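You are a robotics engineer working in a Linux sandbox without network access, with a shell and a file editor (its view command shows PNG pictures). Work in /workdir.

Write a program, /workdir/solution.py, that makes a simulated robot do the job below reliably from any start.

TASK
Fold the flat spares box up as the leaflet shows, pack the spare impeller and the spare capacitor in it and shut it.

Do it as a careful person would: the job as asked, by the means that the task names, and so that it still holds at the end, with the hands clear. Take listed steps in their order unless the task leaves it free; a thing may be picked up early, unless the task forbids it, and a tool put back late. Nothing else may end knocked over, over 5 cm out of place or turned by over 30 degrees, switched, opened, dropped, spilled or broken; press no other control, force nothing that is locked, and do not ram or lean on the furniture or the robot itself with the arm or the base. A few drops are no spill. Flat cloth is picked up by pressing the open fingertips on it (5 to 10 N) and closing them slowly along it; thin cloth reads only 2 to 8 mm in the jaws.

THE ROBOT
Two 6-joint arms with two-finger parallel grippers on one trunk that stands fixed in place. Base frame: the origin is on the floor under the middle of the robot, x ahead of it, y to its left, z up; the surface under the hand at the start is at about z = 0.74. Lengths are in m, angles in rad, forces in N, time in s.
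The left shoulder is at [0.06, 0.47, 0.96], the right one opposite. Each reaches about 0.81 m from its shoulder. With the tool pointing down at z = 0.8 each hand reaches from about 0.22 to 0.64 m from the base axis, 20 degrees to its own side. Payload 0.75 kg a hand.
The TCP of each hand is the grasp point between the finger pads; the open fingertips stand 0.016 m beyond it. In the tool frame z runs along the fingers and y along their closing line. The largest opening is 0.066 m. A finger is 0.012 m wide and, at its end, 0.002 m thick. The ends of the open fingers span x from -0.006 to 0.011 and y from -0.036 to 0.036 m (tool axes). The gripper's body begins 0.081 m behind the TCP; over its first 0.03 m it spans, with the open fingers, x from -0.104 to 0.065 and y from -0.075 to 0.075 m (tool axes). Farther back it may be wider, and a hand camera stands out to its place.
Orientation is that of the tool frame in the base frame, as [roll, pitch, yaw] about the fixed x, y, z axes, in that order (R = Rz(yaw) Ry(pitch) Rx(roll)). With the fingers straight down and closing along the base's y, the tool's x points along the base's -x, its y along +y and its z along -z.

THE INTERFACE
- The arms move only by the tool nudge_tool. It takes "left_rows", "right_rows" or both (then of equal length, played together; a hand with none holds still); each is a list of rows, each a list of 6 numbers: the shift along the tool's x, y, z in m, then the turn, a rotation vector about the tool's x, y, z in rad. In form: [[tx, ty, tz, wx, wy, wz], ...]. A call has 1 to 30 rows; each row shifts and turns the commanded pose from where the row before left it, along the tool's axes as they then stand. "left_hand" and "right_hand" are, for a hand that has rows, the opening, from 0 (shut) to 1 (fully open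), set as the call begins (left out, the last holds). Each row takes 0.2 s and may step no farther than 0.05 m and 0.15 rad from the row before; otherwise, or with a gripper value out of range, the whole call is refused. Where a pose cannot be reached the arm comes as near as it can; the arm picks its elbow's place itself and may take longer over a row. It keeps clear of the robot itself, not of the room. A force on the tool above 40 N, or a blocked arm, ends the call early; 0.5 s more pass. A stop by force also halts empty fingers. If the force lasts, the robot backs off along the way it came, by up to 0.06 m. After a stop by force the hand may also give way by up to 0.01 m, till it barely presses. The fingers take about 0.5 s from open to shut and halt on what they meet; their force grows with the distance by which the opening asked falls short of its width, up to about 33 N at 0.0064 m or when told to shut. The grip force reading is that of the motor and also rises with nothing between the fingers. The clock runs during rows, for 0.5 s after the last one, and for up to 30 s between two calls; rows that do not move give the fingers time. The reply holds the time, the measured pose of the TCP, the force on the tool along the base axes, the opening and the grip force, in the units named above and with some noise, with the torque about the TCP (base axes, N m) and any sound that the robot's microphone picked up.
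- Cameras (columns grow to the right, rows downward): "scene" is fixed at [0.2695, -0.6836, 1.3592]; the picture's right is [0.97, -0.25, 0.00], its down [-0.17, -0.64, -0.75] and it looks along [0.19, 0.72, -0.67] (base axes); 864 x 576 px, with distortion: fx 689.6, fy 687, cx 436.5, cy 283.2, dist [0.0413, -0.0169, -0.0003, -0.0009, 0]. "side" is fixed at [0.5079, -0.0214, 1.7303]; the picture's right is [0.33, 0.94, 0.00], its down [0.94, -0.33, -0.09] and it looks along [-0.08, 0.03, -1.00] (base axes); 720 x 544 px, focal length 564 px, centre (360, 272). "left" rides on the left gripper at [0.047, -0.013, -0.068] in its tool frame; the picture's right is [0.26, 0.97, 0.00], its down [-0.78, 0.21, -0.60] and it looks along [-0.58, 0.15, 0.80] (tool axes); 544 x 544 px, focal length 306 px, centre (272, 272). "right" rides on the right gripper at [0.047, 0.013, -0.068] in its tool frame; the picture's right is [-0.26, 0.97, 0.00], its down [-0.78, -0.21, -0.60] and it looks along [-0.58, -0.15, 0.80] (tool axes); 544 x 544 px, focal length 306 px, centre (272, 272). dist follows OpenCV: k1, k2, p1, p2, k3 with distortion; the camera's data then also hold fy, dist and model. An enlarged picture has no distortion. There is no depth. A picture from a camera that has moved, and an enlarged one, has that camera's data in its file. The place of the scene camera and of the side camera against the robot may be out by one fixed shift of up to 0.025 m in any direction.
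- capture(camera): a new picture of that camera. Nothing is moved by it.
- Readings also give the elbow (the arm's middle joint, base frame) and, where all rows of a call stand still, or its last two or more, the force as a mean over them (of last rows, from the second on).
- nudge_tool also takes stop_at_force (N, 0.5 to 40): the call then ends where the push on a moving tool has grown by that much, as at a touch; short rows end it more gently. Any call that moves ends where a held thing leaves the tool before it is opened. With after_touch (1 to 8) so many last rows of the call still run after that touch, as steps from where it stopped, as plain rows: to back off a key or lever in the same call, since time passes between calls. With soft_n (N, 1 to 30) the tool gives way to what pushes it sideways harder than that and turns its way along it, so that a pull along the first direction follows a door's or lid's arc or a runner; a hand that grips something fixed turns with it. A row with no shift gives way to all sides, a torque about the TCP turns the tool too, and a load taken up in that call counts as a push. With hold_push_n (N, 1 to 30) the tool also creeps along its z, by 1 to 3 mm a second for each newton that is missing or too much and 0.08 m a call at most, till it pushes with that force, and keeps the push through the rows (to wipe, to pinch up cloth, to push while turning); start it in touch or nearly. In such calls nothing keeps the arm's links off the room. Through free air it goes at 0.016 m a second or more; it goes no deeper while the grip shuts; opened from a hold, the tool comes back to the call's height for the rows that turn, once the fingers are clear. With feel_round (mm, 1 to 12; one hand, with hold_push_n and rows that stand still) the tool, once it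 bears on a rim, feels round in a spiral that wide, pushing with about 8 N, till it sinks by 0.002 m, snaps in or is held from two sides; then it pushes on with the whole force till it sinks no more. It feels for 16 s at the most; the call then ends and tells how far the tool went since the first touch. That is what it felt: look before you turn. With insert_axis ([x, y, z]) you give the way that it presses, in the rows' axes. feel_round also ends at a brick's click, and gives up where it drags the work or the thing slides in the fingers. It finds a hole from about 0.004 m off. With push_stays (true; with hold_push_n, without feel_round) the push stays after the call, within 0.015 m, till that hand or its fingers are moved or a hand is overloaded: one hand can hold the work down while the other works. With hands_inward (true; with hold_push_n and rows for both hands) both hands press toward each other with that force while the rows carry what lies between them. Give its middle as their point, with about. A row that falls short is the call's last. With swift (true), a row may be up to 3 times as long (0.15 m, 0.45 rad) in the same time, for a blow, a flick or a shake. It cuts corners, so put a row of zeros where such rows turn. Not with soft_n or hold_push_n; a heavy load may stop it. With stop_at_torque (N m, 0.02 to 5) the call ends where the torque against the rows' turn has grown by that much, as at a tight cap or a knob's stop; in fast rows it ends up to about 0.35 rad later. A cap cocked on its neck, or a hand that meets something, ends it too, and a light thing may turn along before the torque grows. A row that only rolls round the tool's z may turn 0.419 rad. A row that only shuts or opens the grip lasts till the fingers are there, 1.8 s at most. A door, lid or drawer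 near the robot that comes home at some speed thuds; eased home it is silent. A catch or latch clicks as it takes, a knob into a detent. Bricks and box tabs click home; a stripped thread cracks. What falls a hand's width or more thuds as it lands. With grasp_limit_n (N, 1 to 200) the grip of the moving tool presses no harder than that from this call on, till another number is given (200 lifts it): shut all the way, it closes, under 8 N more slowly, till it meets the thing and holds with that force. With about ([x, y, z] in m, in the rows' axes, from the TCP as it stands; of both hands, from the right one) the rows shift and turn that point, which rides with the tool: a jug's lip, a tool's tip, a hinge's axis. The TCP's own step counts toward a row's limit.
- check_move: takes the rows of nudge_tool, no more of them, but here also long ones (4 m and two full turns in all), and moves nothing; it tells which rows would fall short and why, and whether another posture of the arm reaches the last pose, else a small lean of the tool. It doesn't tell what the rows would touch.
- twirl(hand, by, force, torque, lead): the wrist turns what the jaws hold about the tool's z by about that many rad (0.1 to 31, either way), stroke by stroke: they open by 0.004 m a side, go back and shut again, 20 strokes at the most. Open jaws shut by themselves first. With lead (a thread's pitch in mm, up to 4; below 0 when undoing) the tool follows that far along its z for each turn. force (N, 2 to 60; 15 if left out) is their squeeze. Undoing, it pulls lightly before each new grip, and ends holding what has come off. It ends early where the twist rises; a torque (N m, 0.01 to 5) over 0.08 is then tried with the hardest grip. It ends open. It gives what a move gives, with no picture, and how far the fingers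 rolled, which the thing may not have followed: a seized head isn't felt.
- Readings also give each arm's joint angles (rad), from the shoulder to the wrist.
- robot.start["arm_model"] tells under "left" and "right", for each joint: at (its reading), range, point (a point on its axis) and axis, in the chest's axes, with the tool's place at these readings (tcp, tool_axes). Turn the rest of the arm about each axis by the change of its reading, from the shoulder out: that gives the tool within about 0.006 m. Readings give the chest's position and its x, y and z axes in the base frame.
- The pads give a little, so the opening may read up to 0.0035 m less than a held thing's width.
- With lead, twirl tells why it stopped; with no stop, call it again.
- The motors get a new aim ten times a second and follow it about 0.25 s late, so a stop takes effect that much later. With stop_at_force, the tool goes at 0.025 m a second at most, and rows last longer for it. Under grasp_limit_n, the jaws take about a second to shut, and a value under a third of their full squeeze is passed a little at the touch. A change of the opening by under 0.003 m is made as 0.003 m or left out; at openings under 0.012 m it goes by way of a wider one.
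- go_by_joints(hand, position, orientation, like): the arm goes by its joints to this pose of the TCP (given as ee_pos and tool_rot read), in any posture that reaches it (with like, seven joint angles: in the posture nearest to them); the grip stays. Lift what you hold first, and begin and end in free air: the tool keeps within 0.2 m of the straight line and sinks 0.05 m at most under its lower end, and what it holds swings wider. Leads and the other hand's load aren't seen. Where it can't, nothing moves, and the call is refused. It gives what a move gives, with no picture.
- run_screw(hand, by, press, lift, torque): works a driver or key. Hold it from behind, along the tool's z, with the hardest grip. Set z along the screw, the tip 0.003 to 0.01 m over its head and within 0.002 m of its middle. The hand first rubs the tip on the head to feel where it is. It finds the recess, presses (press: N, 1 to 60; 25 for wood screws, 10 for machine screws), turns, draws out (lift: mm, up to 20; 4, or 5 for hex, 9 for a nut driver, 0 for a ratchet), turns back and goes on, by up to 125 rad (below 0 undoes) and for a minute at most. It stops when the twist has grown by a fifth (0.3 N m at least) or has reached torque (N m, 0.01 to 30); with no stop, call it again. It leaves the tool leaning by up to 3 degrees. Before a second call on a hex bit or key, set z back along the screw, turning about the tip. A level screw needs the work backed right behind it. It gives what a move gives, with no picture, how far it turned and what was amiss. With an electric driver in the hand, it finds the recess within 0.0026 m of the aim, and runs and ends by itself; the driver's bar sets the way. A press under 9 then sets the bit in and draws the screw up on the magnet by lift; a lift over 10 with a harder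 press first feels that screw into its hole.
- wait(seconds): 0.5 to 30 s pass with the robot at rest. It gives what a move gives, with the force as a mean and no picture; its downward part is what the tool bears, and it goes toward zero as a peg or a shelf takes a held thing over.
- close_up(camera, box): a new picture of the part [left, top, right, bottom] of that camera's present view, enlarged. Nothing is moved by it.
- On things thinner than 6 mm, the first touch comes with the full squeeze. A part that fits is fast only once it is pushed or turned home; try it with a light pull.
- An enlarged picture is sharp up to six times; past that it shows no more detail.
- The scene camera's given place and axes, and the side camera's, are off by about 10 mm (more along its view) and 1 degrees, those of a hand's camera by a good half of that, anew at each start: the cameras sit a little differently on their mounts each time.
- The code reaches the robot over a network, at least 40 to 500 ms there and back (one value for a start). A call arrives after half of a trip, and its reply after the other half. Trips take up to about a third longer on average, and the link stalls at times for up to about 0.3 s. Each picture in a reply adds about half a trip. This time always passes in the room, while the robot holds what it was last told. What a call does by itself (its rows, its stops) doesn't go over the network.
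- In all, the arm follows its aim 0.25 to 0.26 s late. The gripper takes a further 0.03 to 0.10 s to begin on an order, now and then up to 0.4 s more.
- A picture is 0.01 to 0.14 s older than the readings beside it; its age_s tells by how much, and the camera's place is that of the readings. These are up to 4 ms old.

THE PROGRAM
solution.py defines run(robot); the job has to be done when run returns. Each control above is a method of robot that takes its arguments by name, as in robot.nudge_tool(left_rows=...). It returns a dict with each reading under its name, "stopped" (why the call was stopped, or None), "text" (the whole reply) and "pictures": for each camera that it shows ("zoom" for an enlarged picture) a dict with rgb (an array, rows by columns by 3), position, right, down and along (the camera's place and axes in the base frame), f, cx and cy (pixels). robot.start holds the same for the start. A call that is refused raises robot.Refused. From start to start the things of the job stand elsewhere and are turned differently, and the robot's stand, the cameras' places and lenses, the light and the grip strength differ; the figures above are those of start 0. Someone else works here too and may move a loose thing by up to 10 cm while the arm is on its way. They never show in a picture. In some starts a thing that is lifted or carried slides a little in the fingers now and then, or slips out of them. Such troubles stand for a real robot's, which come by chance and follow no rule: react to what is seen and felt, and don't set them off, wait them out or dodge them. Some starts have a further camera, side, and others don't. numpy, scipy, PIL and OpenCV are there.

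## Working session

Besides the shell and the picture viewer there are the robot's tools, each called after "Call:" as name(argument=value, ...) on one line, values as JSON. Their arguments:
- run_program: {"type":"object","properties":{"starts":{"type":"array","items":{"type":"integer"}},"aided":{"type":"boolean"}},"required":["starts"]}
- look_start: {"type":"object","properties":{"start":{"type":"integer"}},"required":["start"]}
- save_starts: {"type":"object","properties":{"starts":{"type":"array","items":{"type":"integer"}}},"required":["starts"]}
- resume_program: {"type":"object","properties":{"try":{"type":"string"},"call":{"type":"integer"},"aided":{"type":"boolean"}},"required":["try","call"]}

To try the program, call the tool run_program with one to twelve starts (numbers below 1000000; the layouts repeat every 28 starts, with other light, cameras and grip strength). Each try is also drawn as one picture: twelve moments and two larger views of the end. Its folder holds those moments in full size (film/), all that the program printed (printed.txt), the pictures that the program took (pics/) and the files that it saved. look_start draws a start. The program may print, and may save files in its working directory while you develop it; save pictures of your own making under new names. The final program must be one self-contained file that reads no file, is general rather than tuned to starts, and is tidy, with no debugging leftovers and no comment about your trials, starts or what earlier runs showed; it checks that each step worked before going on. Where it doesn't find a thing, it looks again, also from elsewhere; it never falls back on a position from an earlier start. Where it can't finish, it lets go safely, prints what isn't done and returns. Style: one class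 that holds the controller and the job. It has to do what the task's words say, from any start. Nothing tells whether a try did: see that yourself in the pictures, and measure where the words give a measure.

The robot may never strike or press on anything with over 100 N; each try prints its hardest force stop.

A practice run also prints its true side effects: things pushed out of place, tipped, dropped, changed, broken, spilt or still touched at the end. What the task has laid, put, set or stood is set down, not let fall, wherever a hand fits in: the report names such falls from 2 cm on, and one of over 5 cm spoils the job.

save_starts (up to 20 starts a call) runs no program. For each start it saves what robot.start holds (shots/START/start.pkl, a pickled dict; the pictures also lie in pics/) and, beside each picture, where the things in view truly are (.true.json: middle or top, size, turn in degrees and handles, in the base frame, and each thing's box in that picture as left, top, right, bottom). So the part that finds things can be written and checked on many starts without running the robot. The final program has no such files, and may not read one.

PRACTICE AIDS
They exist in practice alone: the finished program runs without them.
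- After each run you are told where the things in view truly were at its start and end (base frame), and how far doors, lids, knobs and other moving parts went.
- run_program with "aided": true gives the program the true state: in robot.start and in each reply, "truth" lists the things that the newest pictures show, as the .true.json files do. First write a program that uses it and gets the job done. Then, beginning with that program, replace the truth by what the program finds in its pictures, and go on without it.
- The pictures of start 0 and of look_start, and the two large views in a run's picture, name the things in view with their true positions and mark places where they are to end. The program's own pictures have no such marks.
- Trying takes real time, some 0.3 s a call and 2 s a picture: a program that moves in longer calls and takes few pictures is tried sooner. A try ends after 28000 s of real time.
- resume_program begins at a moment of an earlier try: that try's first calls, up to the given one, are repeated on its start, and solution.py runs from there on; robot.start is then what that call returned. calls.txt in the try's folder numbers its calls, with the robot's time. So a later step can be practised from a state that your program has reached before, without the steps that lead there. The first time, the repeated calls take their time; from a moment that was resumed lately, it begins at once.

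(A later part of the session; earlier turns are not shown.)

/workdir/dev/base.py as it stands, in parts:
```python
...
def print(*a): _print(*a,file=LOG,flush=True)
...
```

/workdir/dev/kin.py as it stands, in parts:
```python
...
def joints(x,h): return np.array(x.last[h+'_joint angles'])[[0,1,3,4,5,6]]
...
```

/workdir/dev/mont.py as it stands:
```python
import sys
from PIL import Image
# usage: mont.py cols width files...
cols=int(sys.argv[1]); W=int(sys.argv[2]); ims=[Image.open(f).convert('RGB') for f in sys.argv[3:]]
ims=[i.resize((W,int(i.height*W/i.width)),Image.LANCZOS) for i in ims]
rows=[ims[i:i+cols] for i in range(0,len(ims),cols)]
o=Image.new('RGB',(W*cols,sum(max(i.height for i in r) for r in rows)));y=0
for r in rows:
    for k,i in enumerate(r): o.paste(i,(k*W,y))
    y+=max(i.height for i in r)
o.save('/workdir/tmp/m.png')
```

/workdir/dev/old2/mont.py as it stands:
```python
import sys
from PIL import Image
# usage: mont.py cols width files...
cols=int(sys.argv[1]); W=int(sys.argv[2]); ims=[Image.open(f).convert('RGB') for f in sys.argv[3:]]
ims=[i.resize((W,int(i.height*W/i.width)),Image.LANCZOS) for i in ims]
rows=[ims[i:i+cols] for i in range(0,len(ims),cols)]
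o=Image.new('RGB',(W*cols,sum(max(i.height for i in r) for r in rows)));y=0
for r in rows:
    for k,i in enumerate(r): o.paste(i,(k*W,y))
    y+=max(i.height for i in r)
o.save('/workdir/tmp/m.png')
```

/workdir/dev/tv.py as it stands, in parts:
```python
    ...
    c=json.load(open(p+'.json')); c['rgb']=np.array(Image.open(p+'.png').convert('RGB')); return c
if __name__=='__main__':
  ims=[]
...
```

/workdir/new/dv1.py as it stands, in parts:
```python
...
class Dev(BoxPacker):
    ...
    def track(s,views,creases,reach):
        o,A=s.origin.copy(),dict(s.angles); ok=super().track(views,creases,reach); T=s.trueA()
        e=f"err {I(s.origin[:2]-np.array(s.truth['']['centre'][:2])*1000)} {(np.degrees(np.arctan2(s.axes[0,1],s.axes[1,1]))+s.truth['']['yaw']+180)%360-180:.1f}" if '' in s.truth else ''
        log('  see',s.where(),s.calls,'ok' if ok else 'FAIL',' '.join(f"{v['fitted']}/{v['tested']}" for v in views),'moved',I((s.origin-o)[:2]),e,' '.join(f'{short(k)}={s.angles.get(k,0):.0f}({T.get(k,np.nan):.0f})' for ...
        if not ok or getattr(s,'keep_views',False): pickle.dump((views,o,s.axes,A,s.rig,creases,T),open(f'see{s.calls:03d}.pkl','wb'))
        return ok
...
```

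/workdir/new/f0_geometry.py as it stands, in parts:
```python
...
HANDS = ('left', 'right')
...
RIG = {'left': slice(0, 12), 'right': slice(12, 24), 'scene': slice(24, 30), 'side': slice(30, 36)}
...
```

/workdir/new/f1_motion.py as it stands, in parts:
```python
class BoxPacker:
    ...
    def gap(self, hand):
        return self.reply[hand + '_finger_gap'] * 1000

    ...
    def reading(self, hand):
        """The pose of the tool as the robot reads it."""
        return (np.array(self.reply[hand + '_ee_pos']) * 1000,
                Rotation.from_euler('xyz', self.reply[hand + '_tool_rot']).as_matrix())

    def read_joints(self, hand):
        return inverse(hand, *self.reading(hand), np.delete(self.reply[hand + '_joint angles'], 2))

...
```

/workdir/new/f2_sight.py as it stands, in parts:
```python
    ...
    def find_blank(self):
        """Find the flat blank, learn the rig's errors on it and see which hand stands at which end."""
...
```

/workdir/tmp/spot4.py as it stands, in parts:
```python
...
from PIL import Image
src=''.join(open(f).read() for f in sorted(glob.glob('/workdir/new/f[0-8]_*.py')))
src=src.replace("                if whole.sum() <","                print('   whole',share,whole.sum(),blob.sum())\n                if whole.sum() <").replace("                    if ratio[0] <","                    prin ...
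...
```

Call:
run_program(starts=[15,16,17,19])

```text
start 15: the program ran to its end; ended at 321 s after 148 calls; force stops 0; side effects: none; picture: runs/076_start15/film.png
truly, at the start (base frame, m): flat spares box middle [0.385, -0.11, 0.741], turned 168.0 degrees; spare impeller middle [0.486, -0.492, 0.752], turned 178.0 degrees; flat spares box inside top [0.384, -0.112, 0.743], turned 168.0 degrees; spare capacitor middle [0.587, 0.236, 0.752], turned 134.0 degrees; flat spares box lid middle [0.344, -0.301, 0.741], turned to -0.0 degrees (shut 90.0, open 0.0); flat spares box lid flap middle [0.325, -0.39, 0.741], turned to 0.0 degrees (shut 90.0, open 0.0); flat spares box left lid wing middle [0.451, -0.327, 0.741], turned to 0.0 degrees (shut 90.0, open 0.0); flat spares box back wall middle [0.364, -0.208, 0.741], turned to -0.0 degrees (shut 90.0, open 0.0); flat spares box right lid wing middle [0.236, -0.281, 0.741], turned to 0.0 degrees (shut 90.0, open 0.0); flat spares box right front ear middle [0.288, 0.015, 0.741], turned to -0.0 degrees (shut 90.0, open 0.0); flat spares box left back ear middle [0.481, -0.232, 0.741], turned to 0.0 degrees (shut 90.0, open 0.0); flat spares box wall top middle [0.411, 0.014, 0.741], turned to -0.0 degrees (shut 90.0, open 0.0); flat spares box right back ear middle [0.247, -0.183, 0.741], turned to 0.0 degrees (shut 90.0, open 0.0); flat spares box inner wall middle [0.416, 0.04, 0.741], turned to 0.0 degrees (shut 90.0, open 0.0); flat spares box front wall middle [0.405, -0.012, 0.741], turned to -0.0 degrees (shut 90.0, open 0.0); flat spares box right side middle [0.267, -0.085, 0.741], turned to -0.0 degrees (shut 90.0, open 0.0)
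truly, at the end (base frame, m): flat spares box middle [0.385, -0.11, 0.741], turned 168.0 degrees; spare impeller middle [0.486, -0.492, 0.752], turned 178.0 degrees; flat spares box inside top [0.384, -0.112, 0.743], turned 168.0 degrees; spare capacitor middle [0.587, 0.236, 0.752], turned 134.0 degrees; flat spares box lid middle [0.344, -0.301, 0.741], turned to -0.0 degrees (shut 90.0, open 0.0); flat spares box lid flap middle [0.325, -0.39, 0.741], turned to 0.0 degrees (shut 90.0, open 0.0); flat spares box right lid wing middle [0.236, -0.281, 0.741], turned to 0.0 degrees (shut 90.0, open 0.0); flat spares box left lid wing middle [0.451, -0.327, 0.741], turned to 0.0 degrees (shut 90.0, open 0.0); flat spares box back wall middle [0.364, -0.208, 0.741], turned to -0.0 degrees (shut 90.0, open 0.0); flat spares box right back ear middle [0.247, -0.183, 0.741], turned to 0.0 degrees (shut 90.0, open 0.0); flat spares box left back ear middle [0.481, -0.232, 0.741], turned to 0.0 degrees (shut 90.0, open 0.0); flat spares box right side middle [0.267, -0.085, 0.741], turned to -0.0 degrees (shut 90.0, open 0.0); flat spares box left side middle [0.502, -0.135, 0.741], turned to 0.0 degrees (shut 90.0, open 0.0); flat spares box inner wall middle [0.416, 0.04, 0.741], turned to 0.0 degrees (shut 90.0, open 0.0); flat spares box right front ear middle [0.288, 0.015, 0.741], turned to -0.0 degrees (shut 90.0, open 0.0); flat spares box wall top middle [0.411, 0.014, 0.741], turned to -0.0 degrees (shut 90.0, open 0.0)
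truly, parts that move: flat spares box lid turns from 90 (shut) to 0 (open) degrees: -0 at the start, -0 to -0 on the way, -0 at the end; flat spares box lid flap turns from 90 (shut) to 0 (open) degrees: 0 at the start, 0 to 0 on the way, 0 at the end; flat spares box left lid wing turns from 90 (shut) to 0 (open) degrees: 0 at the start, 0 to 0 on the way, 0 at the end; flat spares box back wall turns from 90 (shut) to 0 (open) degrees: -0 at the start, -0 to -0 on the way, -0 at the end; flat spares box right lid wing turns from 90 (shut) to 0 (open) degrees: 0 at the start, 0 to 0 on the way, 0 at the end; flat spares box right front ear turns from 90 (shut) to 0 (open) degrees: -0 at the start, -0 to -0 on the way, -0 at the end; flat spares box left back ear turns from 90 (shut) to 0 (open) degrees: 0 at the start, 0 to 0 on the way, 0 at the end; flat spares box wall top turns from 90 (shut) to 0 (open) degrees: -0 at the start, -0 to -0 on the way, -0 at the end
Stopped: the flat blank was not found. Not done: finding the blank, making room for it, folding the sides, folding the front ears, folding the front wall, folding the back ears, folding the wings and the flap, raising the back wall, packing the spares, shutting the lid.

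start 16: the program ran to its end; ended at 1065 s after 568 calls; force stops 0; side effects: none; picture: runs/076_start16/film.png
truly, at the start (base frame, m): flat spares box middle [0.416, 0.01, 0.741], turned 3.0 degrees; spare impeller middle [0.376, -0.29, 0.752], turned 26.0 degrees; flat spares box inside top [0.416, 0.012, 0.743], turned 3.0 degrees; spare capacitor middle [0.625, 0.237, 0.752], turned -154.0 degrees; flat spares box left front ear middle [0.302, -0.099, 0.741], turned to -0.0 degrees (shut 90.0, open 0.0); flat spares box wall top middle [0.424, -0.117, 0.741], turned to -0.0 degrees (shut 90.0, open 0.0); flat spares box inner wall middle [0.425, -0.143, 0.741], turned to 0.0 degrees (shut 90.0, open 0.0); flat spares box front wall middle [0.422, -0.09, 0.741], turned to -0.0 degrees (shut 90.0, open 0.0); flat spares box left side middle [0.296, 0.003, 0.741], turned to 0.0 degrees (shut 90.0, open 0.0); flat spares box right front ear middle [0.542, -0.085, 0.741], turned to -0.0 degrees (shut 90.0, open 0.0); flat spares box left back ear middle [0.29, 0.102, 0.741], turned to 0.0 degrees (shut 90.0, open 0.0); flat spares box back wall middle [0.41, 0.11, 0.741], turned to -0.0 degrees (shut 90.0, open 0.0); flat spares box right side middle [0.536, 0.017, 0.741], turned to 0.0 degrees (shut 90.0, open 0.0); flat spares box right back ear middle [0.53, 0.117, 0.741], turned to 0.0 degrees (shut 90.0, open 0.0); flat spares box left lid wing middle [0.294, 0.201, 0.741], turned to 0.0 degrees (shut 90.0, open 0.0)
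truly, at the end (base frame, m): flat spares box middle [0.389, -0.09, 0.741], turned -1.0 degrees; spare impeller middle [0.419, -0.098, 0.755], turned 31.0 degrees; flat spares box inside top [0.389, -0.088, 0.743], turned -1.0 degrees; spare capacitor middle [0.326, -0.093, 0.755], turned 0.0 degrees; flat spares box wall top middle [0.388, -0.163, 0.789], turned to 87.4 degrees (shut 90.0, open 0.0); flat spares box left front ear middle [0.32, -0.162, 0.765], turned to 89.6 degrees (shut 90.0, open 0.0); flat spares box front wall middle [0.388, -0.167, 0.765], turned to 89.4 degrees (shut 90.0, open 0.0); flat spares box inner wall middle [0.388, -0.16, 0.766], turned to 92.6 degrees (shut 90.0, open 0.0); flat spares box lid flap middle [0.388, -0.155, 0.766], turned to 84.8 degrees (shut 90.0, open 0.0); flat spares box right front ear middle [0.455, -0.164, 0.765], turned to 89.6 degrees (shut 90.0, open 0.0); flat spares box lid middle [0.389, -0.083, 0.787], turned to 93.9 degrees (shut 90.0, open 0.0); flat spares box left side middle [0.292, -0.088, 0.765], turned to 89.5 degrees (shut 90.0, open 0.0); flat spares box left lid wing middle [0.299, -0.084, 0.769], turned to 95.7 degrees (shut 90.0, open 0.0); flat spares box right lid wing middle [0.478, -0.087, 0.769], turned to 99.8 degrees (shut 90.0, open 0.0); flat spares box right side middle [0.486, -0.091, 0.765], turned to 89.4 degrees (shut 90.0, open 0.0); flat spares box left back ear middle [0.32, -0.015, 0.765], turned to 89.4 degrees (shut 90.0, open 0.0)
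truly, parts that move: flat spares box left front ear turns from 90 (shut) to 0 (open) degrees: -0 at the start, -59 to 160 on the way, 89.6 at the end; flat spares box wall top turns from 90 (shut) to 0 (open) degrees: -0 at the start, -0 to 98.6 on the way, 87.4 at the end; flat spares box inner wall turns from 90 (shut) to 0 (open) degrees: 0 at the start, 0 to 109.1 on the way, 92.6 at the end; flat spares box front wall turns from 90 (shut) to 0 (open) degrees: -0 at the start, -0 to 90.7 on the way, 89.4 at the end; flat spares box left side turns from 90 (shut) to 0 (open) degrees: 0 at the start, -0.8 to 154.6 on the way, 89.5 at the end; flat spares box right front ear turns from 90 (shut) to 0 (open) degrees: -0 at the start, -72.4 to 158.7 on the way, 89.6 at the end; flat spares box left back ear turns from 90 (shut) to 0 (open) degrees: 0 at the start, -59 to 160.1 on the way, 89.4 at the end; flat spares box back wall turns from 90 (shut) to 0 (open) degrees: -0 at the start, -1.7 to 90.5 on the way, 87.4 at the end
The box is folded, packed and shut.

start 17: the program ran to its end; ended at 1086 s after 584 calls; force stops 0; side effects: none; picture: runs/076_start17/film.png
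truly, at the start (base frame, m): flat spares box middle [0.374, 0.154, 0.741], turned 151.0 degrees; spare impeller middle [0.396, -0.276, 0.752], turned 127.0 degrees; flat spares box inside top [0.373, 0.153, 0.743], turned 151.0 degrees; spare capacitor middle [0.564, 0.296, 0.752], turned -162.0 degrees; flat spares box left lid wing middle [0.375, -0.073, 0.741], turned to 0.0 degrees (shut 90.0, open 0.0); flat spares box lid middle [0.28, -0.017, 0.741], turned to -0.0 degrees (shut 90.0, open 0.0); flat spares box left back ear middle [0.431, 0.009, 0.741], turned to 0.0 degrees (shut 90.0, open 0.0); flat spares box back wall middle [0.326, 0.066, 0.741], turned to -0.0 degrees (shut 90.0, open 0.0); flat spares box lid flap middle [0.236, -0.096, 0.741], turned to 0.0 degrees (shut 90.0, open 0.0); flat spares box right front ear middle [0.319, 0.302, 0.741], turned to -0.0 degrees (shut 90.0, open 0.0); flat spares box right lid wing middle [0.182, 0.034, 0.741], turned to 0.0 degrees (shut 90.0, open 0.0); flat spares box right side middle [0.269, 0.212, 0.741], turned to 0.0 degrees (shut 90.0, open 0.0); flat spares box front wall middle [0.423, 0.242, 0.741], turned to -0.0 degrees (shut 90.0, open 0.0); flat spares box left side middle [0.479, 0.096, 0.741], turned to 0.0 degrees (shut 90.0, open 0.0); flat spares box wall top middle [0.436, 0.265, 0.741], turned to -0.0 degrees (shut 90.0, open 0.0); flat spares box inner wall middle [0.449, 0.288, 0.741], turned to 0.0 degrees (shut 90.0, open 0.0)
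truly, at the end (base frame, m): flat spares box middle [0.395, 0.079, 0.741], turned 180.0 degrees; spare impeller middle [0.368, 0.079, 0.755], turned -45.0 degrees; flat spares box inside top [0.395, 0.077, 0.743], turned 180.0 degrees; flat spares box wall top middle [0.396, 0.152, 0.789], turned to 86.5 degrees (shut 90.0, open 0.0); flat spares box right front ear middle [0.328, 0.153, 0.765], turned to 89.6 degrees (shut 90.0, open 0.0); flat spares box front wall middle [0.396, 0.156, 0.765], turned to 89.4 degrees (shut 90.0, open 0.0); flat spares box inner wall middle [0.396, 0.149, 0.766], turned to 93.6 degrees (shut 90.0, open 0.0); flat spares box lid flap middle [0.396, 0.144, 0.764], turned to 84.1 degrees (shut 90.0, open 0.0); flat spares box left front ear middle [0.463, 0.152, 0.765], turned to 89.6 degrees (shut 90.0, open 0.0); flat spares box lid middle [0.395, 0.072, 0.786], turned to 94.4 degrees (shut 90.0, open 0.0); flat spares box right side middle [0.299, 0.079, 0.765], turned to 89.6 degrees (shut 90.0, open 0.0); flat spares box right lid wing middle [0.304, 0.075, 0.768], turned to 93.4 degrees (shut 90.0, open 0.0); flat spares box left lid wing middle [0.484, 0.074, 0.768], turned to 100.2 degrees (shut 90.0, open 0.0); flat spares box left side middle [0.492, 0.079, 0.765], turned to 89.5 degrees (shut 90.0, open 0.0); flat spares box right back ear middle [0.325, 0.006, 0.765], turned to 89.4 degrees (shut 90.0, open 0.0); flat spares box back wall middle [0.395, 0.001, 0.765], turned to 87.5 degrees (shut 90.0, open 0.0)
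truly, parts that move: flat spares box left lid wing turns from 90 (shut) to 0 (open) degrees: 0 at the start, 0 to 172 on the way, 100.2 at the end; flat spares box lid turns from 90 (shut) to 0 (open) degrees: -0 at the start, -1.2 to 94.4 on the way, 94.4 at the end; flat spares box left back ear turns from 90 (shut) to 0 (open) degrees: 0 at the start, -71 to 158.6 on the way, 89.4 at the end; flat spares box back wall turns from 90 (shut) to 0 (open) degrees: -0 at the start, -0.9 to 90.5 on the way, 87.5 at the end; flat spares box lid flap turns from 90 (shut) to 0 (open) degrees: 0 at the start, 0 to 108.6 on the way, 84.1 at the end; flat spares box right front ear turns from 90 (shut) to 0 (open) degrees: -0 at the start, -57.8 to 158.8 on the way, 89.6 at the end; flat spares box right lid wing turns from 90 (shut) to 0 (open) degrees: 0 at the start, 0 to 160.9 on the way, 93.4 at the end; flat spares box right side turns from 90 (shut) to 0 (open) degrees: 0 at the start, -0.5 to 154.3 on the way, 89.6 at the end
The box is folded, packed and shut.

start 19: the program ran to its end; ended at 931 s after 579 calls; force stops 0; side effects: none; picture: runs/076_start19/film.png
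truly, at the start (base frame, m): flat spares box middle [0.459, 0.047, 0.741], turned 161.0 degrees; spare impeller middle [0.528, -0.331, 0.752], turned -12.0 degrees; flat spares box inside top [0.459, 0.046, 0.743], turned 161.0 degrees; spare capacitor middle [0.326, 0.219, 0.752], turned 106.0 degrees; flat spares box right front ear middle [0.38, 0.184, 0.741], turned to -0.0 degrees (shut 90.0, open 0.0); flat spares box right side middle [0.346, 0.087, 0.741], turned to 0.0 degrees (shut 90.0, open 0.0); flat spares box front wall middle [0.492, 0.142, 0.741], turned to -0.0 degrees (shut 90.0, open 0.0); flat spares box wall top middle [0.501, 0.167, 0.741], turned to -0.0 degrees (shut 90.0, open 0.0); flat spares box inner wall middle [0.51, 0.192, 0.741], turned to 0.0 degrees (shut 90.0, open 0.0); flat spares box right back ear middle [0.313, -0.007, 0.741], turned to 0.0 degrees (shut 90.0, open 0.0); flat spares box right lid wing middle [0.29, -0.103, 0.741], turned to 0.0 degrees (shut 90.0, open 0.0); flat spares box lid middle [0.394, -0.137, 0.741], turned to 0.0 degrees (shut 90.0, open 0.0); flat spares box back wall middle [0.426, -0.047, 0.741], turned to -0.0 degrees (shut 90.0, open 0.0); flat spares box lid flap middle [0.364, -0.222, 0.741], turned to 0.0 degrees (shut 90.0, open 0.0); flat spares box left front ear middle [0.606, 0.104, 0.741], turned to -0.0 degrees (shut 90.0, open 0.0); flat spares box left side middle [0.572, 0.008, 0.741], turned to 0.0 degrees (shut 90.0, open 0.0)
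truly, at the end (base frame, m): flat spares box middle [0.394, 0.087, 0.741], turned -179.0 degrees; spare impeller middle [0.366, 0.093, 0.755], turned -13.0 degrees; flat spares box inside top [0.394, 0.085, 0.743], turned -179.0 degrees; spare capacitor middle [0.452, 0.087, 0.755], turned 1.0 degrees; flat spares box wall top middle [0.393, 0.161, 0.789], turned to 86.1 degrees (shut 90.0, open 0.0); flat spares box right front ear middle [0.326, 0.16, 0.765], turned to 89.6 degrees (shut 90.0, open 0.0); flat spares box front wall middle [0.393, 0.164, 0.765], turned to 89.4 degrees (shut 90.0, open 0.0); flat spares box inner wall middle [0.393, 0.157, 0.766], turned to 93.0 degrees (shut 90.0, open 0.0); flat spares box lid flap middle [0.393, 0.152, 0.764], turned to 85.2 degrees (shut 90.0, open 0.0); flat spares box left front ear middle [0.461, 0.161, 0.765], turned to 89.6 degrees (shut 90.0, open 0.0); flat spares box lid middle [0.394, 0.08, 0.786], turned to 94.5 degrees (shut 90.0, open 0.0); flat spares box right side middle [0.297, 0.086, 0.765], turned to 89.8 degrees (shut 90.0, open 0.0); flat spares box right lid wing middle [0.303, 0.082, 0.768], turned to 93.5 degrees (shut 90.0, open 0.0); flat spares box left lid wing middle [0.483, 0.083, 0.768], turned to 97.8 degrees (shut 90.0, open 0.0); flat spares box left side middle [0.49, 0.088, 0.765], turned to 89.5 degrees (shut 90.0, open 0.0); flat spares box right back ear middle [0.324, 0.013, 0.765], turned to 89.4 degrees (shut 90.0, open 0.0)
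truly, parts that move: flat spares box right front ear turns from 90 (shut) to 0 (open) degrees: -0 at the start, -69.7 to 160.1 on the way, 89.6 at the end; flat spares box right side turns from 90 (shut) to 0 (open) degrees: 0 at the start, -0.9 to 158 on the way, 89.8 at the end; flat spares box front wall turns from 90 (shut) to 0 (open) degrees: -0 at the start, -0 to 90.6 on the way, 89.4 at the end; flat spares box wall top turns from 90 (shut) to 0 (open) degrees: -0 at the start, -0 to 98.7 on the way, 86.1 at the end; flat spares box inner wall turns from 90 (shut) to 0 (open) degrees: 0 at the start, 0 to 109.2 on the way, 93 at the end; flat spares box right back ear turns from 90 (shut) to 0 (open) degrees: 0 at the start, -69.7 to 159.6 on the way, 89.4 at the end; flat spares box right lid wing turns from 90 (shut) to 0 (open) degrees: 0 at the start, 0 to 161.7 on the way, 93.5 at the end; flat spares box lid turns from 90 (shut) to 0 (open) degrees: 0 at the start, -1.2 to 94.5 on the way, 94.5 at the end
The box is folded, packed and shut.
```

```bash
cd /workdir; ls runs/076_start15/ runs/076_start15/pics | head -80; grep -l "start15" -r runs/*/calls.txt 2>/dev/null | head -0; ls -d runs/*start15
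```

```text
runs/076_start15/:
calls.txt
film
film.png
pics
printed.txt
solution.py

runs/076_start15/pics:
000_left.json
000_left.png
000_right.json
000_right.png
000_scene.json
000_scene.png
000_side.json
000_side.png
004_left.json
004_left.png
005_right.json
005_right.png
006_scene.json
006_scene.png
007_side.json
007_side.png
012_left.json
012_left.png
015_left.json
015_left.png
017_left.json
017_left.png
020_left.json
020_left.png
022_left.json
022_left.png
025_left.json
025_left.png
027_left.json
027_left.png
030_left.json
030_left.png
038_right.json
038_right.png
041_right.json
041_right.png
043_right.json
043_right.png
046_right.json
046_right.png
048_right.json
048_right.png
051_right.json
051_right.png
053_right.json
053_right.png
056_right.json
056_right.png
061_zoom.json
061_zoom.png
062_zoom.json
062_zoom.png
065_left.json
065_left.png
066_right.json
066_right.png
067_scene.json
067_scene.png
068_side.json
068_side.png
072_left.json
072_left.png
074_left.json
074_left.png
077_left.json
077_left.png
079_left.json
079_left.png
082_left.json
082_left.png
084_left.json
runs/074_start15
runs/076_start15
```

View /workdir/runs/076_start15/film.png

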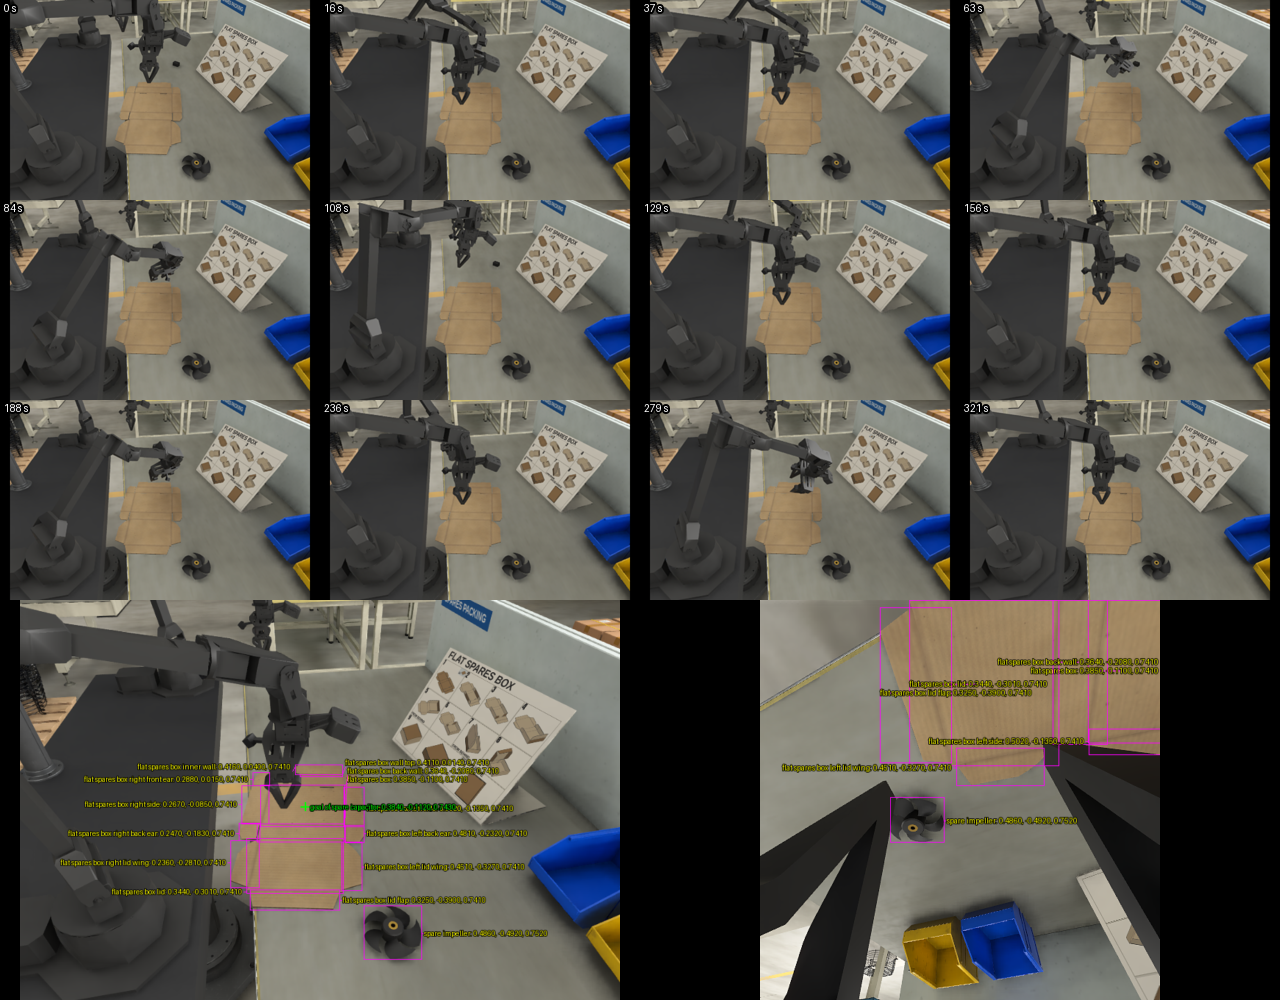

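```bash
cd /workdir; head -c 1500 runs/076_start15/calls.txt; echo; cat runs/076_start15/pics/012_left.json; echo; grep -h calib runs/07[2-5]_start*/log.txt | cut -c1-330; ls runs/074_start15 dev
```

```text
1 0.9 s go_by_joints
2 1.8 s go_by_joints
3 3.9 s nudge_tool
4 4.1 s capture
5 4.3 s capture
6 4.6 s capture
7 4.9 s capture
8 10.5 s nudge_tool
9 16.0 s nudge_tool
10 16.1 s capture
11 21.4 s nudge_tool
12 21.5 s capture
13 24.9 s nudge_tool
14 25.1 s capture
15 29.5 s nudge_tool
16 29.7 s capture
17 33.5 s nudge_tool
18 33.7 s capture
19 37.1 s nudge_tool
20 37.3 s capture
21 41.1 s nudge_tool
22 41.3 s capture
23 44.2 s nudge_tool
24 44.3 s capture
25 52.2 s nudge_tool
26 55.2 s nudge_tool
27 57.5 s nudge_tool
28 63.0 s nudge_tool
29 63.2 s capture
30 68.4 s nudge_tool
31 68.6 s capture
32 72.0 s nudge_tool
33 72.1 s capture
34 76.5 s nudge_tool
35 76.7 s capture
36 80.5 s nudge_tool
37 80.7 s capture
38 84.1 s nudge_tool
39 84.3 s capture
40 88.0 s nudge_tool
41 88.2 s capture
42 91.0 s nudge_tool
43 91.2 s capture
44 99.0 s nudge_tool
45 102.1 s nudge_tool
46 103.0 s nudge_tool
47 103.2 s close_up
48 103.5 s close_up
49 107.8 s nudge_tool
50 108.1 s capture
51 108.4 s capture
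52 108.7 s capture
53 109.0 s capture
54 114.3 s nudge_tool
55 119.7 s nudge_tool
56 119.9 s capture
57 125.1 s nudge_tool
58 125.3 s capture
59 128.7 s nudge_tool
60 128.9 s capture
61 133.2 s nudge_tool
62 133.4 s capture
63 137.2 s nudge_tool
64 137.4 s capture
65 140.8 s nudge_tool
66 141.0 s capture
67 144.8 s nudge_tool
68 145.0 s capture
69 147.8 s nudge_tool
70 148.0 s capture
71 155.6 s nudge_tool
72 158.7 s nudge_tool
73 160.9 s nudge_tool
74 166.6 s nudge_tool
75 166.8 s capture
76 172.0 
{"position": [0.4562, -0.0145, 0.9314], "right": [-0.6704, -0.3841, 0.6349], "down": [-0.3272, 0.921, 0.2118], "along": [-0.666, -0.0657, -0.7431], "f": 306.3, "cx": 272.0, "cy": 272.0, "age_s": 0.089}
calib True 179/179 157/163 93/93 133/139 207/218 106/107 234/254 102/105 117/125 109/117 98/99 67/145 197/198 88/126 239/239 115/117 124/129 69/85 179/181 296/301 453,-30,740 |  @456,-31,741 10 0 rel 3,-1 slack 46.9
calib True 176/178 131/136 106/108 88/95 168/179 112/125 169/169 95/95 188/206 103/126 146/149 105/125 223/225 70/102 176/177 119/134 191/215 69/100 255/297 273/291 404,5,740 |  @402,2,741 33 0 rel -4,-1 slack 8.7
calib True 129/129 189/196 76/79 107/109 165/165 105/121 232/267 80/85 97/121 76/90 77/78 139/179 89/113 161/169 192/198 66/66 65/67 78/99 286/292 289/293 481,-10,740 |  @483,-5,741 -170 0 rel -2,-4 slack 1.1
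calib True 189/191 111/112 85/85 122/143 161/168 128/144 130/151 72/79 110/118 84/100 92/92 80/88 161/161 101/101 229/231 104/104 169/184 71/78 278/278 231/280 435,55,740 |  @430,58,741 -11 0 rel -5,2 slack 0.6
calib True 185/186 142/143 87/88 150/170 144/160 157/168 204/225 93/97 119/124 86/95 91/91 95/137 183/184 86/120 232/236 80/80 88/104 84/105 184/188 286/292 465,-27,739 |  @464,-22,741 -12 0 rel -2,4 slack 16.4
calib True 222/222 100/100 92/93 96/129 170/180 111/133 122/155 75/75 106/110 124/161 96/97 78/92 152/152 104/104 249/266 134/134 137/149 64/69 236/283 258/267 422,76,741 |  @423,78,741 3 0 rel 1,2 slack 0.5
calib True 127/128 187/190 89/89 102/110 163/167 89/101 245/267 97/104 101/121 71/78 81/82 168/204 147/150 158/181 178/178 80/83 106/110 62/134 213/260 285/295 474,-151,740 |  @474,-150,741 3 0 rel 0,1 slack 30.3
calib True 81/86 210/217 104/108 64/70 149/154 93/95 184/184 162/171 169/197 54/62 87/88 94/103 141/146 113/116 105/111 70/71 98/101 127/150 255/262 254/280 385,-110,741 |  @385,-110,741 168 0 rel 0,0 slack 0.8
calib True 138/140 58/58 111/112 110/111 148/169 110/116 99/124 86/95 107/122 156/172 127/127 74/74 117/120 77/77 183/185 167/172 94/193 84/91 173/216 243/292 373,161,740 |  @374,154,741 151 0 rel -4,6 slack 6.4
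calib True 153/157 187/187 101/102 130/146 192/211 120/129 237/253 120/121 142/168 67/89 90/92 83/104 196/199 94/154 203/204 86/89 133/138 99/131 199/244 291/297 461,51,741 |  @459,47,741 161 0 rel 1,5 slack 14.4
calib True 164/164 177/181 94/94 75/75 194/199 78/85 219/236 102/104 163/178 79/86 100/100 132/137 200/201 144/157 163/163 111/115 133/136 76/110 282/285 289/292 449,-95,740 |  @444,-95,741 13 0 rel -5,1 slack 7.8
calib True 148/149 125/129 111/111 87/89 222/222 115/115 167/174 120/122 190/209 121/126 123/127 102/105 181/182 121/123 153/155 80/128 168/177 119/151 175/229 294/299 385,-50,739 |  @376,-51,741 12 0 rel -9,1 slack 22.7
calib True 143/143 175/178 110/110 70/80 190/196 107/112 215/215 127/132 216/225 84/93 102/102 136/141 175/180 135/139 160/160 108/110 134/135 93/105 284/284 289/293 434,-133,742 |  @435,-127,741 16 0 rel 3,5 slack 1.2
calib True 168/172 127/136 97/97 100/109 189/202 88/128 187/199 91/92 150/173 110/147 107/111 126/140 174/183 82/103 219/226 99/134 183/217 72/86 274/276 268/280 431,7,740 |  @429,8,741 33 0 rel -1,1 slack 16.7
calib True 166/169 150/161 109/113 79/142 131/234 123/134 208/234 132/138 156/179 77/92 92/94 81/106 169/172 89/96 169/169 73/73 113/119 59/130 199/226 290/299 408,-74,742 |  @406,-73,741 -20 0 rel -2,0 slack 18.3
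calib True 176/177 133/136 101/101 99/108 198/211 132/148 136/144 103/104 139/153 100/109 102/102 101/103 185/185 70/70 247/247 133/138 164/165 87/90 186/237 285/299 423,8,739 |  @416,10,741 3 0 rel -7,3 slack 0.7
calib True 195/195 144/148 80/81 95/96 174/192 155/167 179/184 76/77 123/140 87/94 108/108 104/113 212/212 70/70 255/255 136/137 168/168 66/71 193/202 296/301 455,-7,740 |  @453,-5,741 5 0 rel -2,2 slack 0.9
calib True 145/153 113/117 98/101 99/102 167/177 107/108 166/169 72/148 174/185 119/147 120/122 92/100 183/187 84/102 176/177 111/125 199/215 90/104 219/222 288/296 385,-5,739 |  @381,-3,741 12 0 rel -4,3 slack 57.0
calib True 166/166 105/110 104/104 106/124 213/229 126/132 134/157 102/114 160/166 89/110 110/110 79/95 179/179 109/131 181/194 90/95 192/208 91/113 202/251 282/294 389,-18,740 |  @387,-17,741 -14 0 rel -2,0 slack 1.0
calib True 150/151 128/131 109/109 88/89 223/223 114/114 170/177 122/124 196/212 121/129 122/125 104/105 178/179 118/121 156/157 81/129 167/175 121/152 175/230 293/299 385,-50,739 |  @376,-51,741 12 0 rel -9,1 slack 20.6
calib True 128/128 174/177 117/117 105/117 200/200 89/89 178/191 131/137 173/178 81/87 98/98 80/87 201/202 120/121 148/152 98/98 162/162 105/114 188/244 290/294 378,-97,741 |  @382,-96,741 -17 0 rel 3,2 slack 0.8
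dev:
base.py
ctl2.py
ctl3.py
dry.py
e16.py
e17.py
e18.py
e19.py
e20.py
e21.py
e22.py
e23.py
e24.py
e25.py
e26.py
e27.py
e28.py
e29.py
fing.py
id2.py
jd2.py
kin.py
last.sh
lib.py
mk.sh
model.py
mont.py
off.py
old
old2
ops.py
pa.py
pb.py
sk.py
summ.py
t1.py
tv.py
vis.py

runs/074_start15:
calls.txt
end.png
film
film.png
log.txt
pics
printed.txt
see398.pkl
see402.pkl
see579.pkl
see595.pkl
solution.py
state_find_blank.pkl
state_fold_back_ears.pkl
state_fold_front_ears.pkl
state_fold_front_wall.pkl
state_fold_sides.pkl
state_fold_wings_and_flap.pkl
state_make_room.pkl
state_pack_spares.pkl
state_raise_back_wall.pkl
state_shut_lid.pkl
```

```bash
cd /workdir; ls shots; diff <(sed -n '/def find_blank/,/def track(/p' runs/074_start15/solution.py) <(sed -n '/def find_blank/,/def track(/p' solution.py) && echo same; diff <(sed -n '/def camera(/,/def find_blank/p' runs/074_start15/solution.py) <(sed -n '/def camera(/,/def find_blank/p' solution.py) && echo same2; head -5 runs/074_start15/log.txt; ls runs/076_start15/pics/*.png | wc -l; python dev/mont.py 4 400 runs/076_start15/pics/00[4-7]_*.png runs/074_start15/pics/00[4-7]_*.png
```

```text
0
1
10
11
12
13
14
15
16
17
18
19
2
3
4
5
6
7
8
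9
same
same2
calib True 81/86 210/217 104/108 64/70 149/154 93/95 184/184 162/171 169/197 54/62 87/88 94/103 141/146 113/116 105/111 70/71 98/101 127/150 255/262 254/280 385,-110,741 |  @385,-110,741 168 0 rel 0,0 slack 0.8
DONE find_blank 102 cpu 7
MARK find_blank 48
  spot 51 imp None imp@486,-492,752/178/0 cap@587,236,752/134/0
  spot 55 imp None imp@486,-492,752/178/0 cap@587,236,752/134/0
70
```

View /workdir/tmp/m.png

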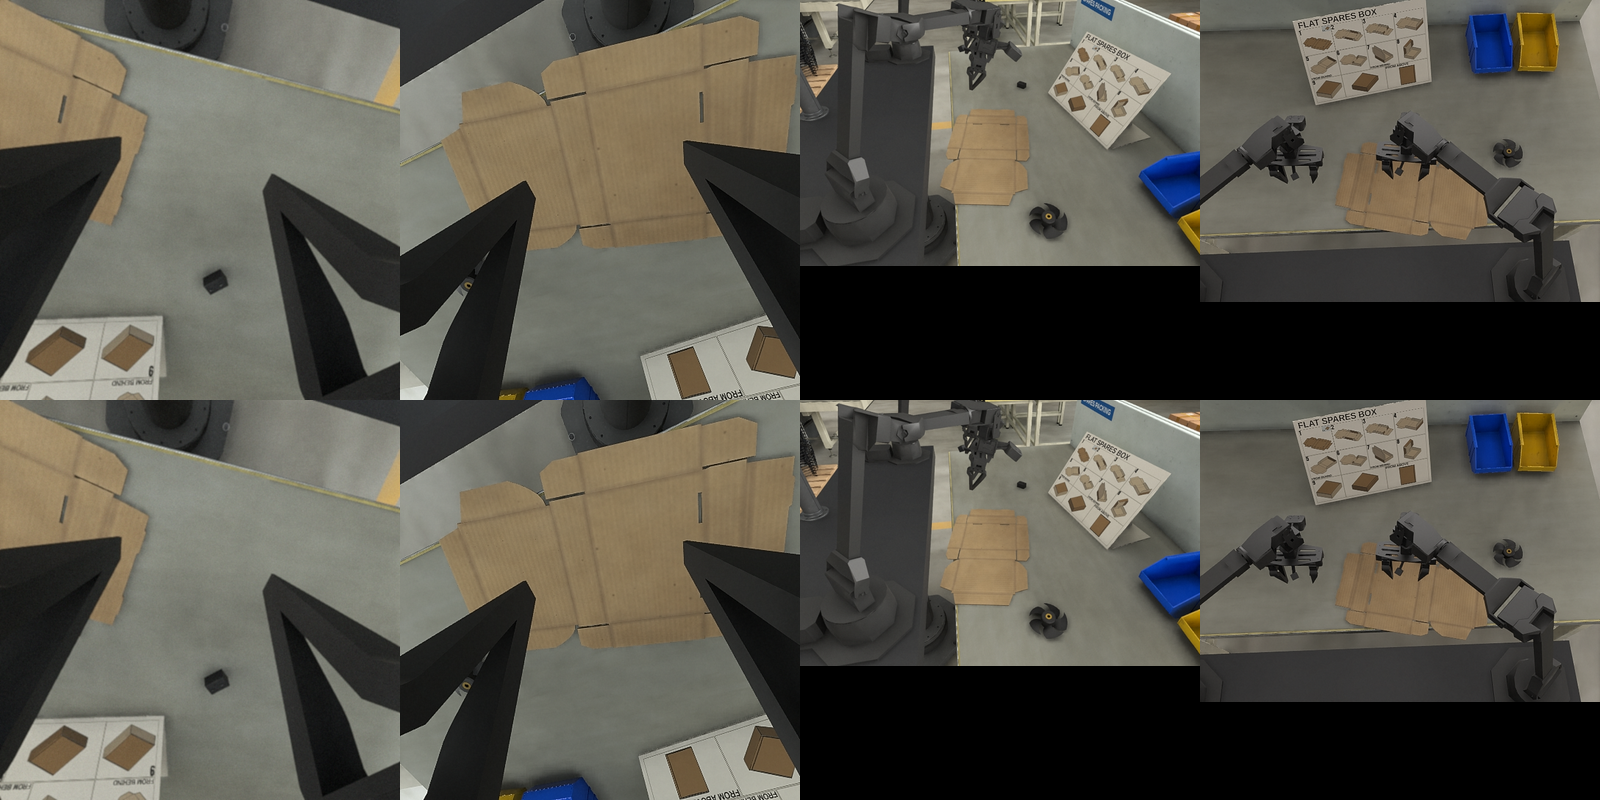

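```bash
cd /workdir; cat > dev/replay.py <<'EOF'
"""Replay find_blank on the pictures of a run."""
import sys,glob,json,pickle,os,re,numpy as np
from PIL import Image
src=''.join(open(f).read() for f in sorted(glob.glob(os.environ.get('SRC','/workdir/new')+'/f[0-8]_*.py')))
exec(src,globals())
def load(f):
    d=json.load(open(f[:-4]+'.json')); d['rgb']=np.array(Image.open(f).convert('RGB')); return d
class Fake:
    class Refused(Exception): pass
    def __init__(s,run):
        n=int(run.rstrip('/').split('start')[-1]); s.files=sorted(glob.glob(run+'/pics/*.png'))
        st=pickle.load(open(f'/workdir/shots/{n if os.path.exists(f"/workdir/shots/{n}") else 0}/start.pkl','rb'))
        s.mount={}
        for h in HANDS:
            p=st['pictures'][h]; R=Rotation.from_euler('xyz',st[h+'_tool_rot']).as_matrix()
            s.mount[h]=(R.T@(np.array(p['position'])-st[h+'_ee_pos']),R.T@np.column_stack([p['right'],p['down'],p['along']]))
        s.start=dict(st); s.start['pictures']={f.split('_')[-1][:-4]:load(f) for f in s.files if '/000_' in f}
        s.files=[f for f in s.files if '/000_' not in f]
class Rep(BoxPacker):
    def restart(s,h): s.joints[h]=np.zeros(6)
    def swing_joints(s,ends,gaps=None): s.joints.update(ends)
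    def call(s,c,**k):
        f=s.robot.files.pop(0); name=f.split('_')[-1][:-4]; p=load(f); s.reply=dict(s.reply)
        assert name==(k['camera'] if c=='capture' else 'zoom'),(f,c,k)
        if name in HANDS:
            m=s.robot.mount[name]; R=Rotation.from_matrix(np.column_stack([p['right'],p['down'],p['along']])@m[1].T)
            s.reply[name+'_ee_pos']=np.array(p['position'])-R.apply(m[0]); s.reply[name+'_tool_rot']=R.as_euler('xyz')
            s.reply[name+'_joint angles']=np.insert(s.joints[name],2,0); s.reply[name+'_finger_gap']=.066
        return {'pictures':{name:p}}
    def show(s): return f"{s.origin.round(0)} yaw {np.degrees(np.arctan2(s.axes[1,0],s.axes[0,0])):.1f}"
    def calibrate(s,views,reach):
        print(' before',s.show(),'mounts',[s.rig[RIG[h]][6:].round(3) for h in HANDS]); ok=super().calibrate(views,reach); s.views=views
        print(' calib',ok,s.show(),' '.join(f"{v['fitted']}/{v['tested']}" for v in views)); print('   slack',[round(float(np.linalg.norm(v['slack'][3:])),1) for v in views]); print('   rig',s.rig.round(3)[:24].tolist()); return ok
if __name__=='__main__':
    np.set_printoptions(suppress=True,linewidth=200)
    for run in sys.argv[1:]:
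        print(run); s=Rep(Fake(run))
        try: s.find_blank()
        except Exception as e: print('FAIL',repr(e))
EOF
python dev/replay.py runs/076_start15 runs/074_start15
```

```text
runs/076_start15
 before [ 371. -222.  740.] yaw -8.0 mounts [array([-0.002, -0.003,  0.001,  1.8  ,  1.792, -4.136]), array([-0.002, -0.003,  0.008,  2.466, -1.357,  1.703])]
 calib False [ 371. -222.  740.] yaw -8.0 26/75 48/230 48/110 31/63 63/147 32/94 131/173 104/195 59/207 22/60 22/81 57/122 39/149 54/130 50/135 37/75 34/120 47/197 42/262 59/275
   slack [19.7, 36.1, 19.0, 18.4, 27.2, 16.6, 29.8, 21.7, 43.7, 21.1, 9.0, 19.3, 19.1, 16.8, 35.9, 10.5, 25.6, 24.7, 54.1, 23.1]
   rig [0.0, 0.0, 0.0, 0.0, 0.0, 0.0, -0.002, -0.003, 0.001, 1.8, 1.792, -4.136, 0.0, 0.0, 0.0, 0.0, 0.0, 0.0, -0.002, -0.003, 0.008, 2.466, -1.357, 1.703]
 before [ 371. -222.  740.] yaw -8.0 mounts [array([-0.002, -0.003,  0.001,  1.808,  1.778, -4.1  ]), array([-0.002, -0.003,  0.008,  2.472, -1.35 ,  1.68 ])]
 calib False [ 371. -222.  740.] yaw -8.0 27/76 47/229 48/109 34/64 60/145 39/89 136/175 102/186 59/203 21/60 19/83 57/123 40/149 56/131 48/135 34/74 41/119 31/216 42/261 55/278
   slack [7.0, 35.8, 19.2, 21.3, 27.7, 6.5, 28.2, 20.9, 31.9, 22.3, 8.6, 20.6, 19.6, 17.3, 31.5, 9.4, 26.3, 32.6, 53.5, 23.6]
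   rig [0.0, 0.0, 0.0, 0.0, 0.0, 0.0, -0.002, -0.003, 0.001, 1.808, 1.778, -4.1, 0.0, 0.0, 0.0, 0.0, 0.0, 0.0, -0.002, -0.003, 0.008, 2.472, -1.35, 1.68]
 before [ 367. -222.  740.] yaw -9.2 mounts [array([-0.002, -0.004,  0.001,  1.813,  1.771, -4.12 ]), array([-0.002, -0.003,  0.008,  2.459, -1.363,  1.682])]
 calib False [ 367. -222.  740.] yaw -9.2 33/80 52/231 48/108 33/65 64/147 27/90 132/173 93/187 55/212 21/61 22/84 56/118 41/148 50/126 51/135 35/71 34/118 39/198 48/260 50/273
   slack [1.9, 17.5, 17.7, 20.7, 31.8, 14.2, 28.1, 21.5, 41.2, 24.0, 7.3, 19.9, 22.4, 15.0, 32.3, 12.9, 26.9, 24.0, 40.2, 19.3]
   rig [0.0, 0.0, 0.0, 0.0, 0.0, 0.0, -0.002, -0.004, 0.001, 1.813, 1.771, -4.12, 0.0, 0.0, 0.0, 0.0, 0.0, 0.0, -0.002, -0.003, 0.008, 2.459, -1.363, 1.682]
FAIL RuntimeError('the flat blank was not found')
runs/074_start15
 before [ 393. -100.  740.] yaw 168.7 mounts [array([-0.002, -0.003,  0.001,  1.79 ,  1.791, -4.157]), array([-0.002, -0.003,  0.008,  2.457, -1.369,  1.67 ])]
 calib True [ 386. -110.  741.] yaw 168.2 81/86 211/218 104/108 64/70 148/153 93/95 184/184 162/171 169/197 54/62 87/88 94/103 141/146 113/116 105/111 70/71 98/101 127/150 255/262 254/280
   slack [0.1, 0.4, 0.8, 0.4, 0.5, 0.5, 0.3, 0.4, 0.5, 0.2, 0.1, 0.5, 0.4, 0.4, 0.2, 0.4, 0.5, 0.4, 0.0, 0.1]
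   rig [-0.006, -0.006, 0.008, 0.004, -0.004, -0.047, -0.003, -0.006, 0.002, 2.535, 1.173, -4.536, -0.007, -0.001, -0.001, 0.017, 0.002, 0.126, 0.002, -0.006, 0.01, 2.22, -1.125, 1.893]
```

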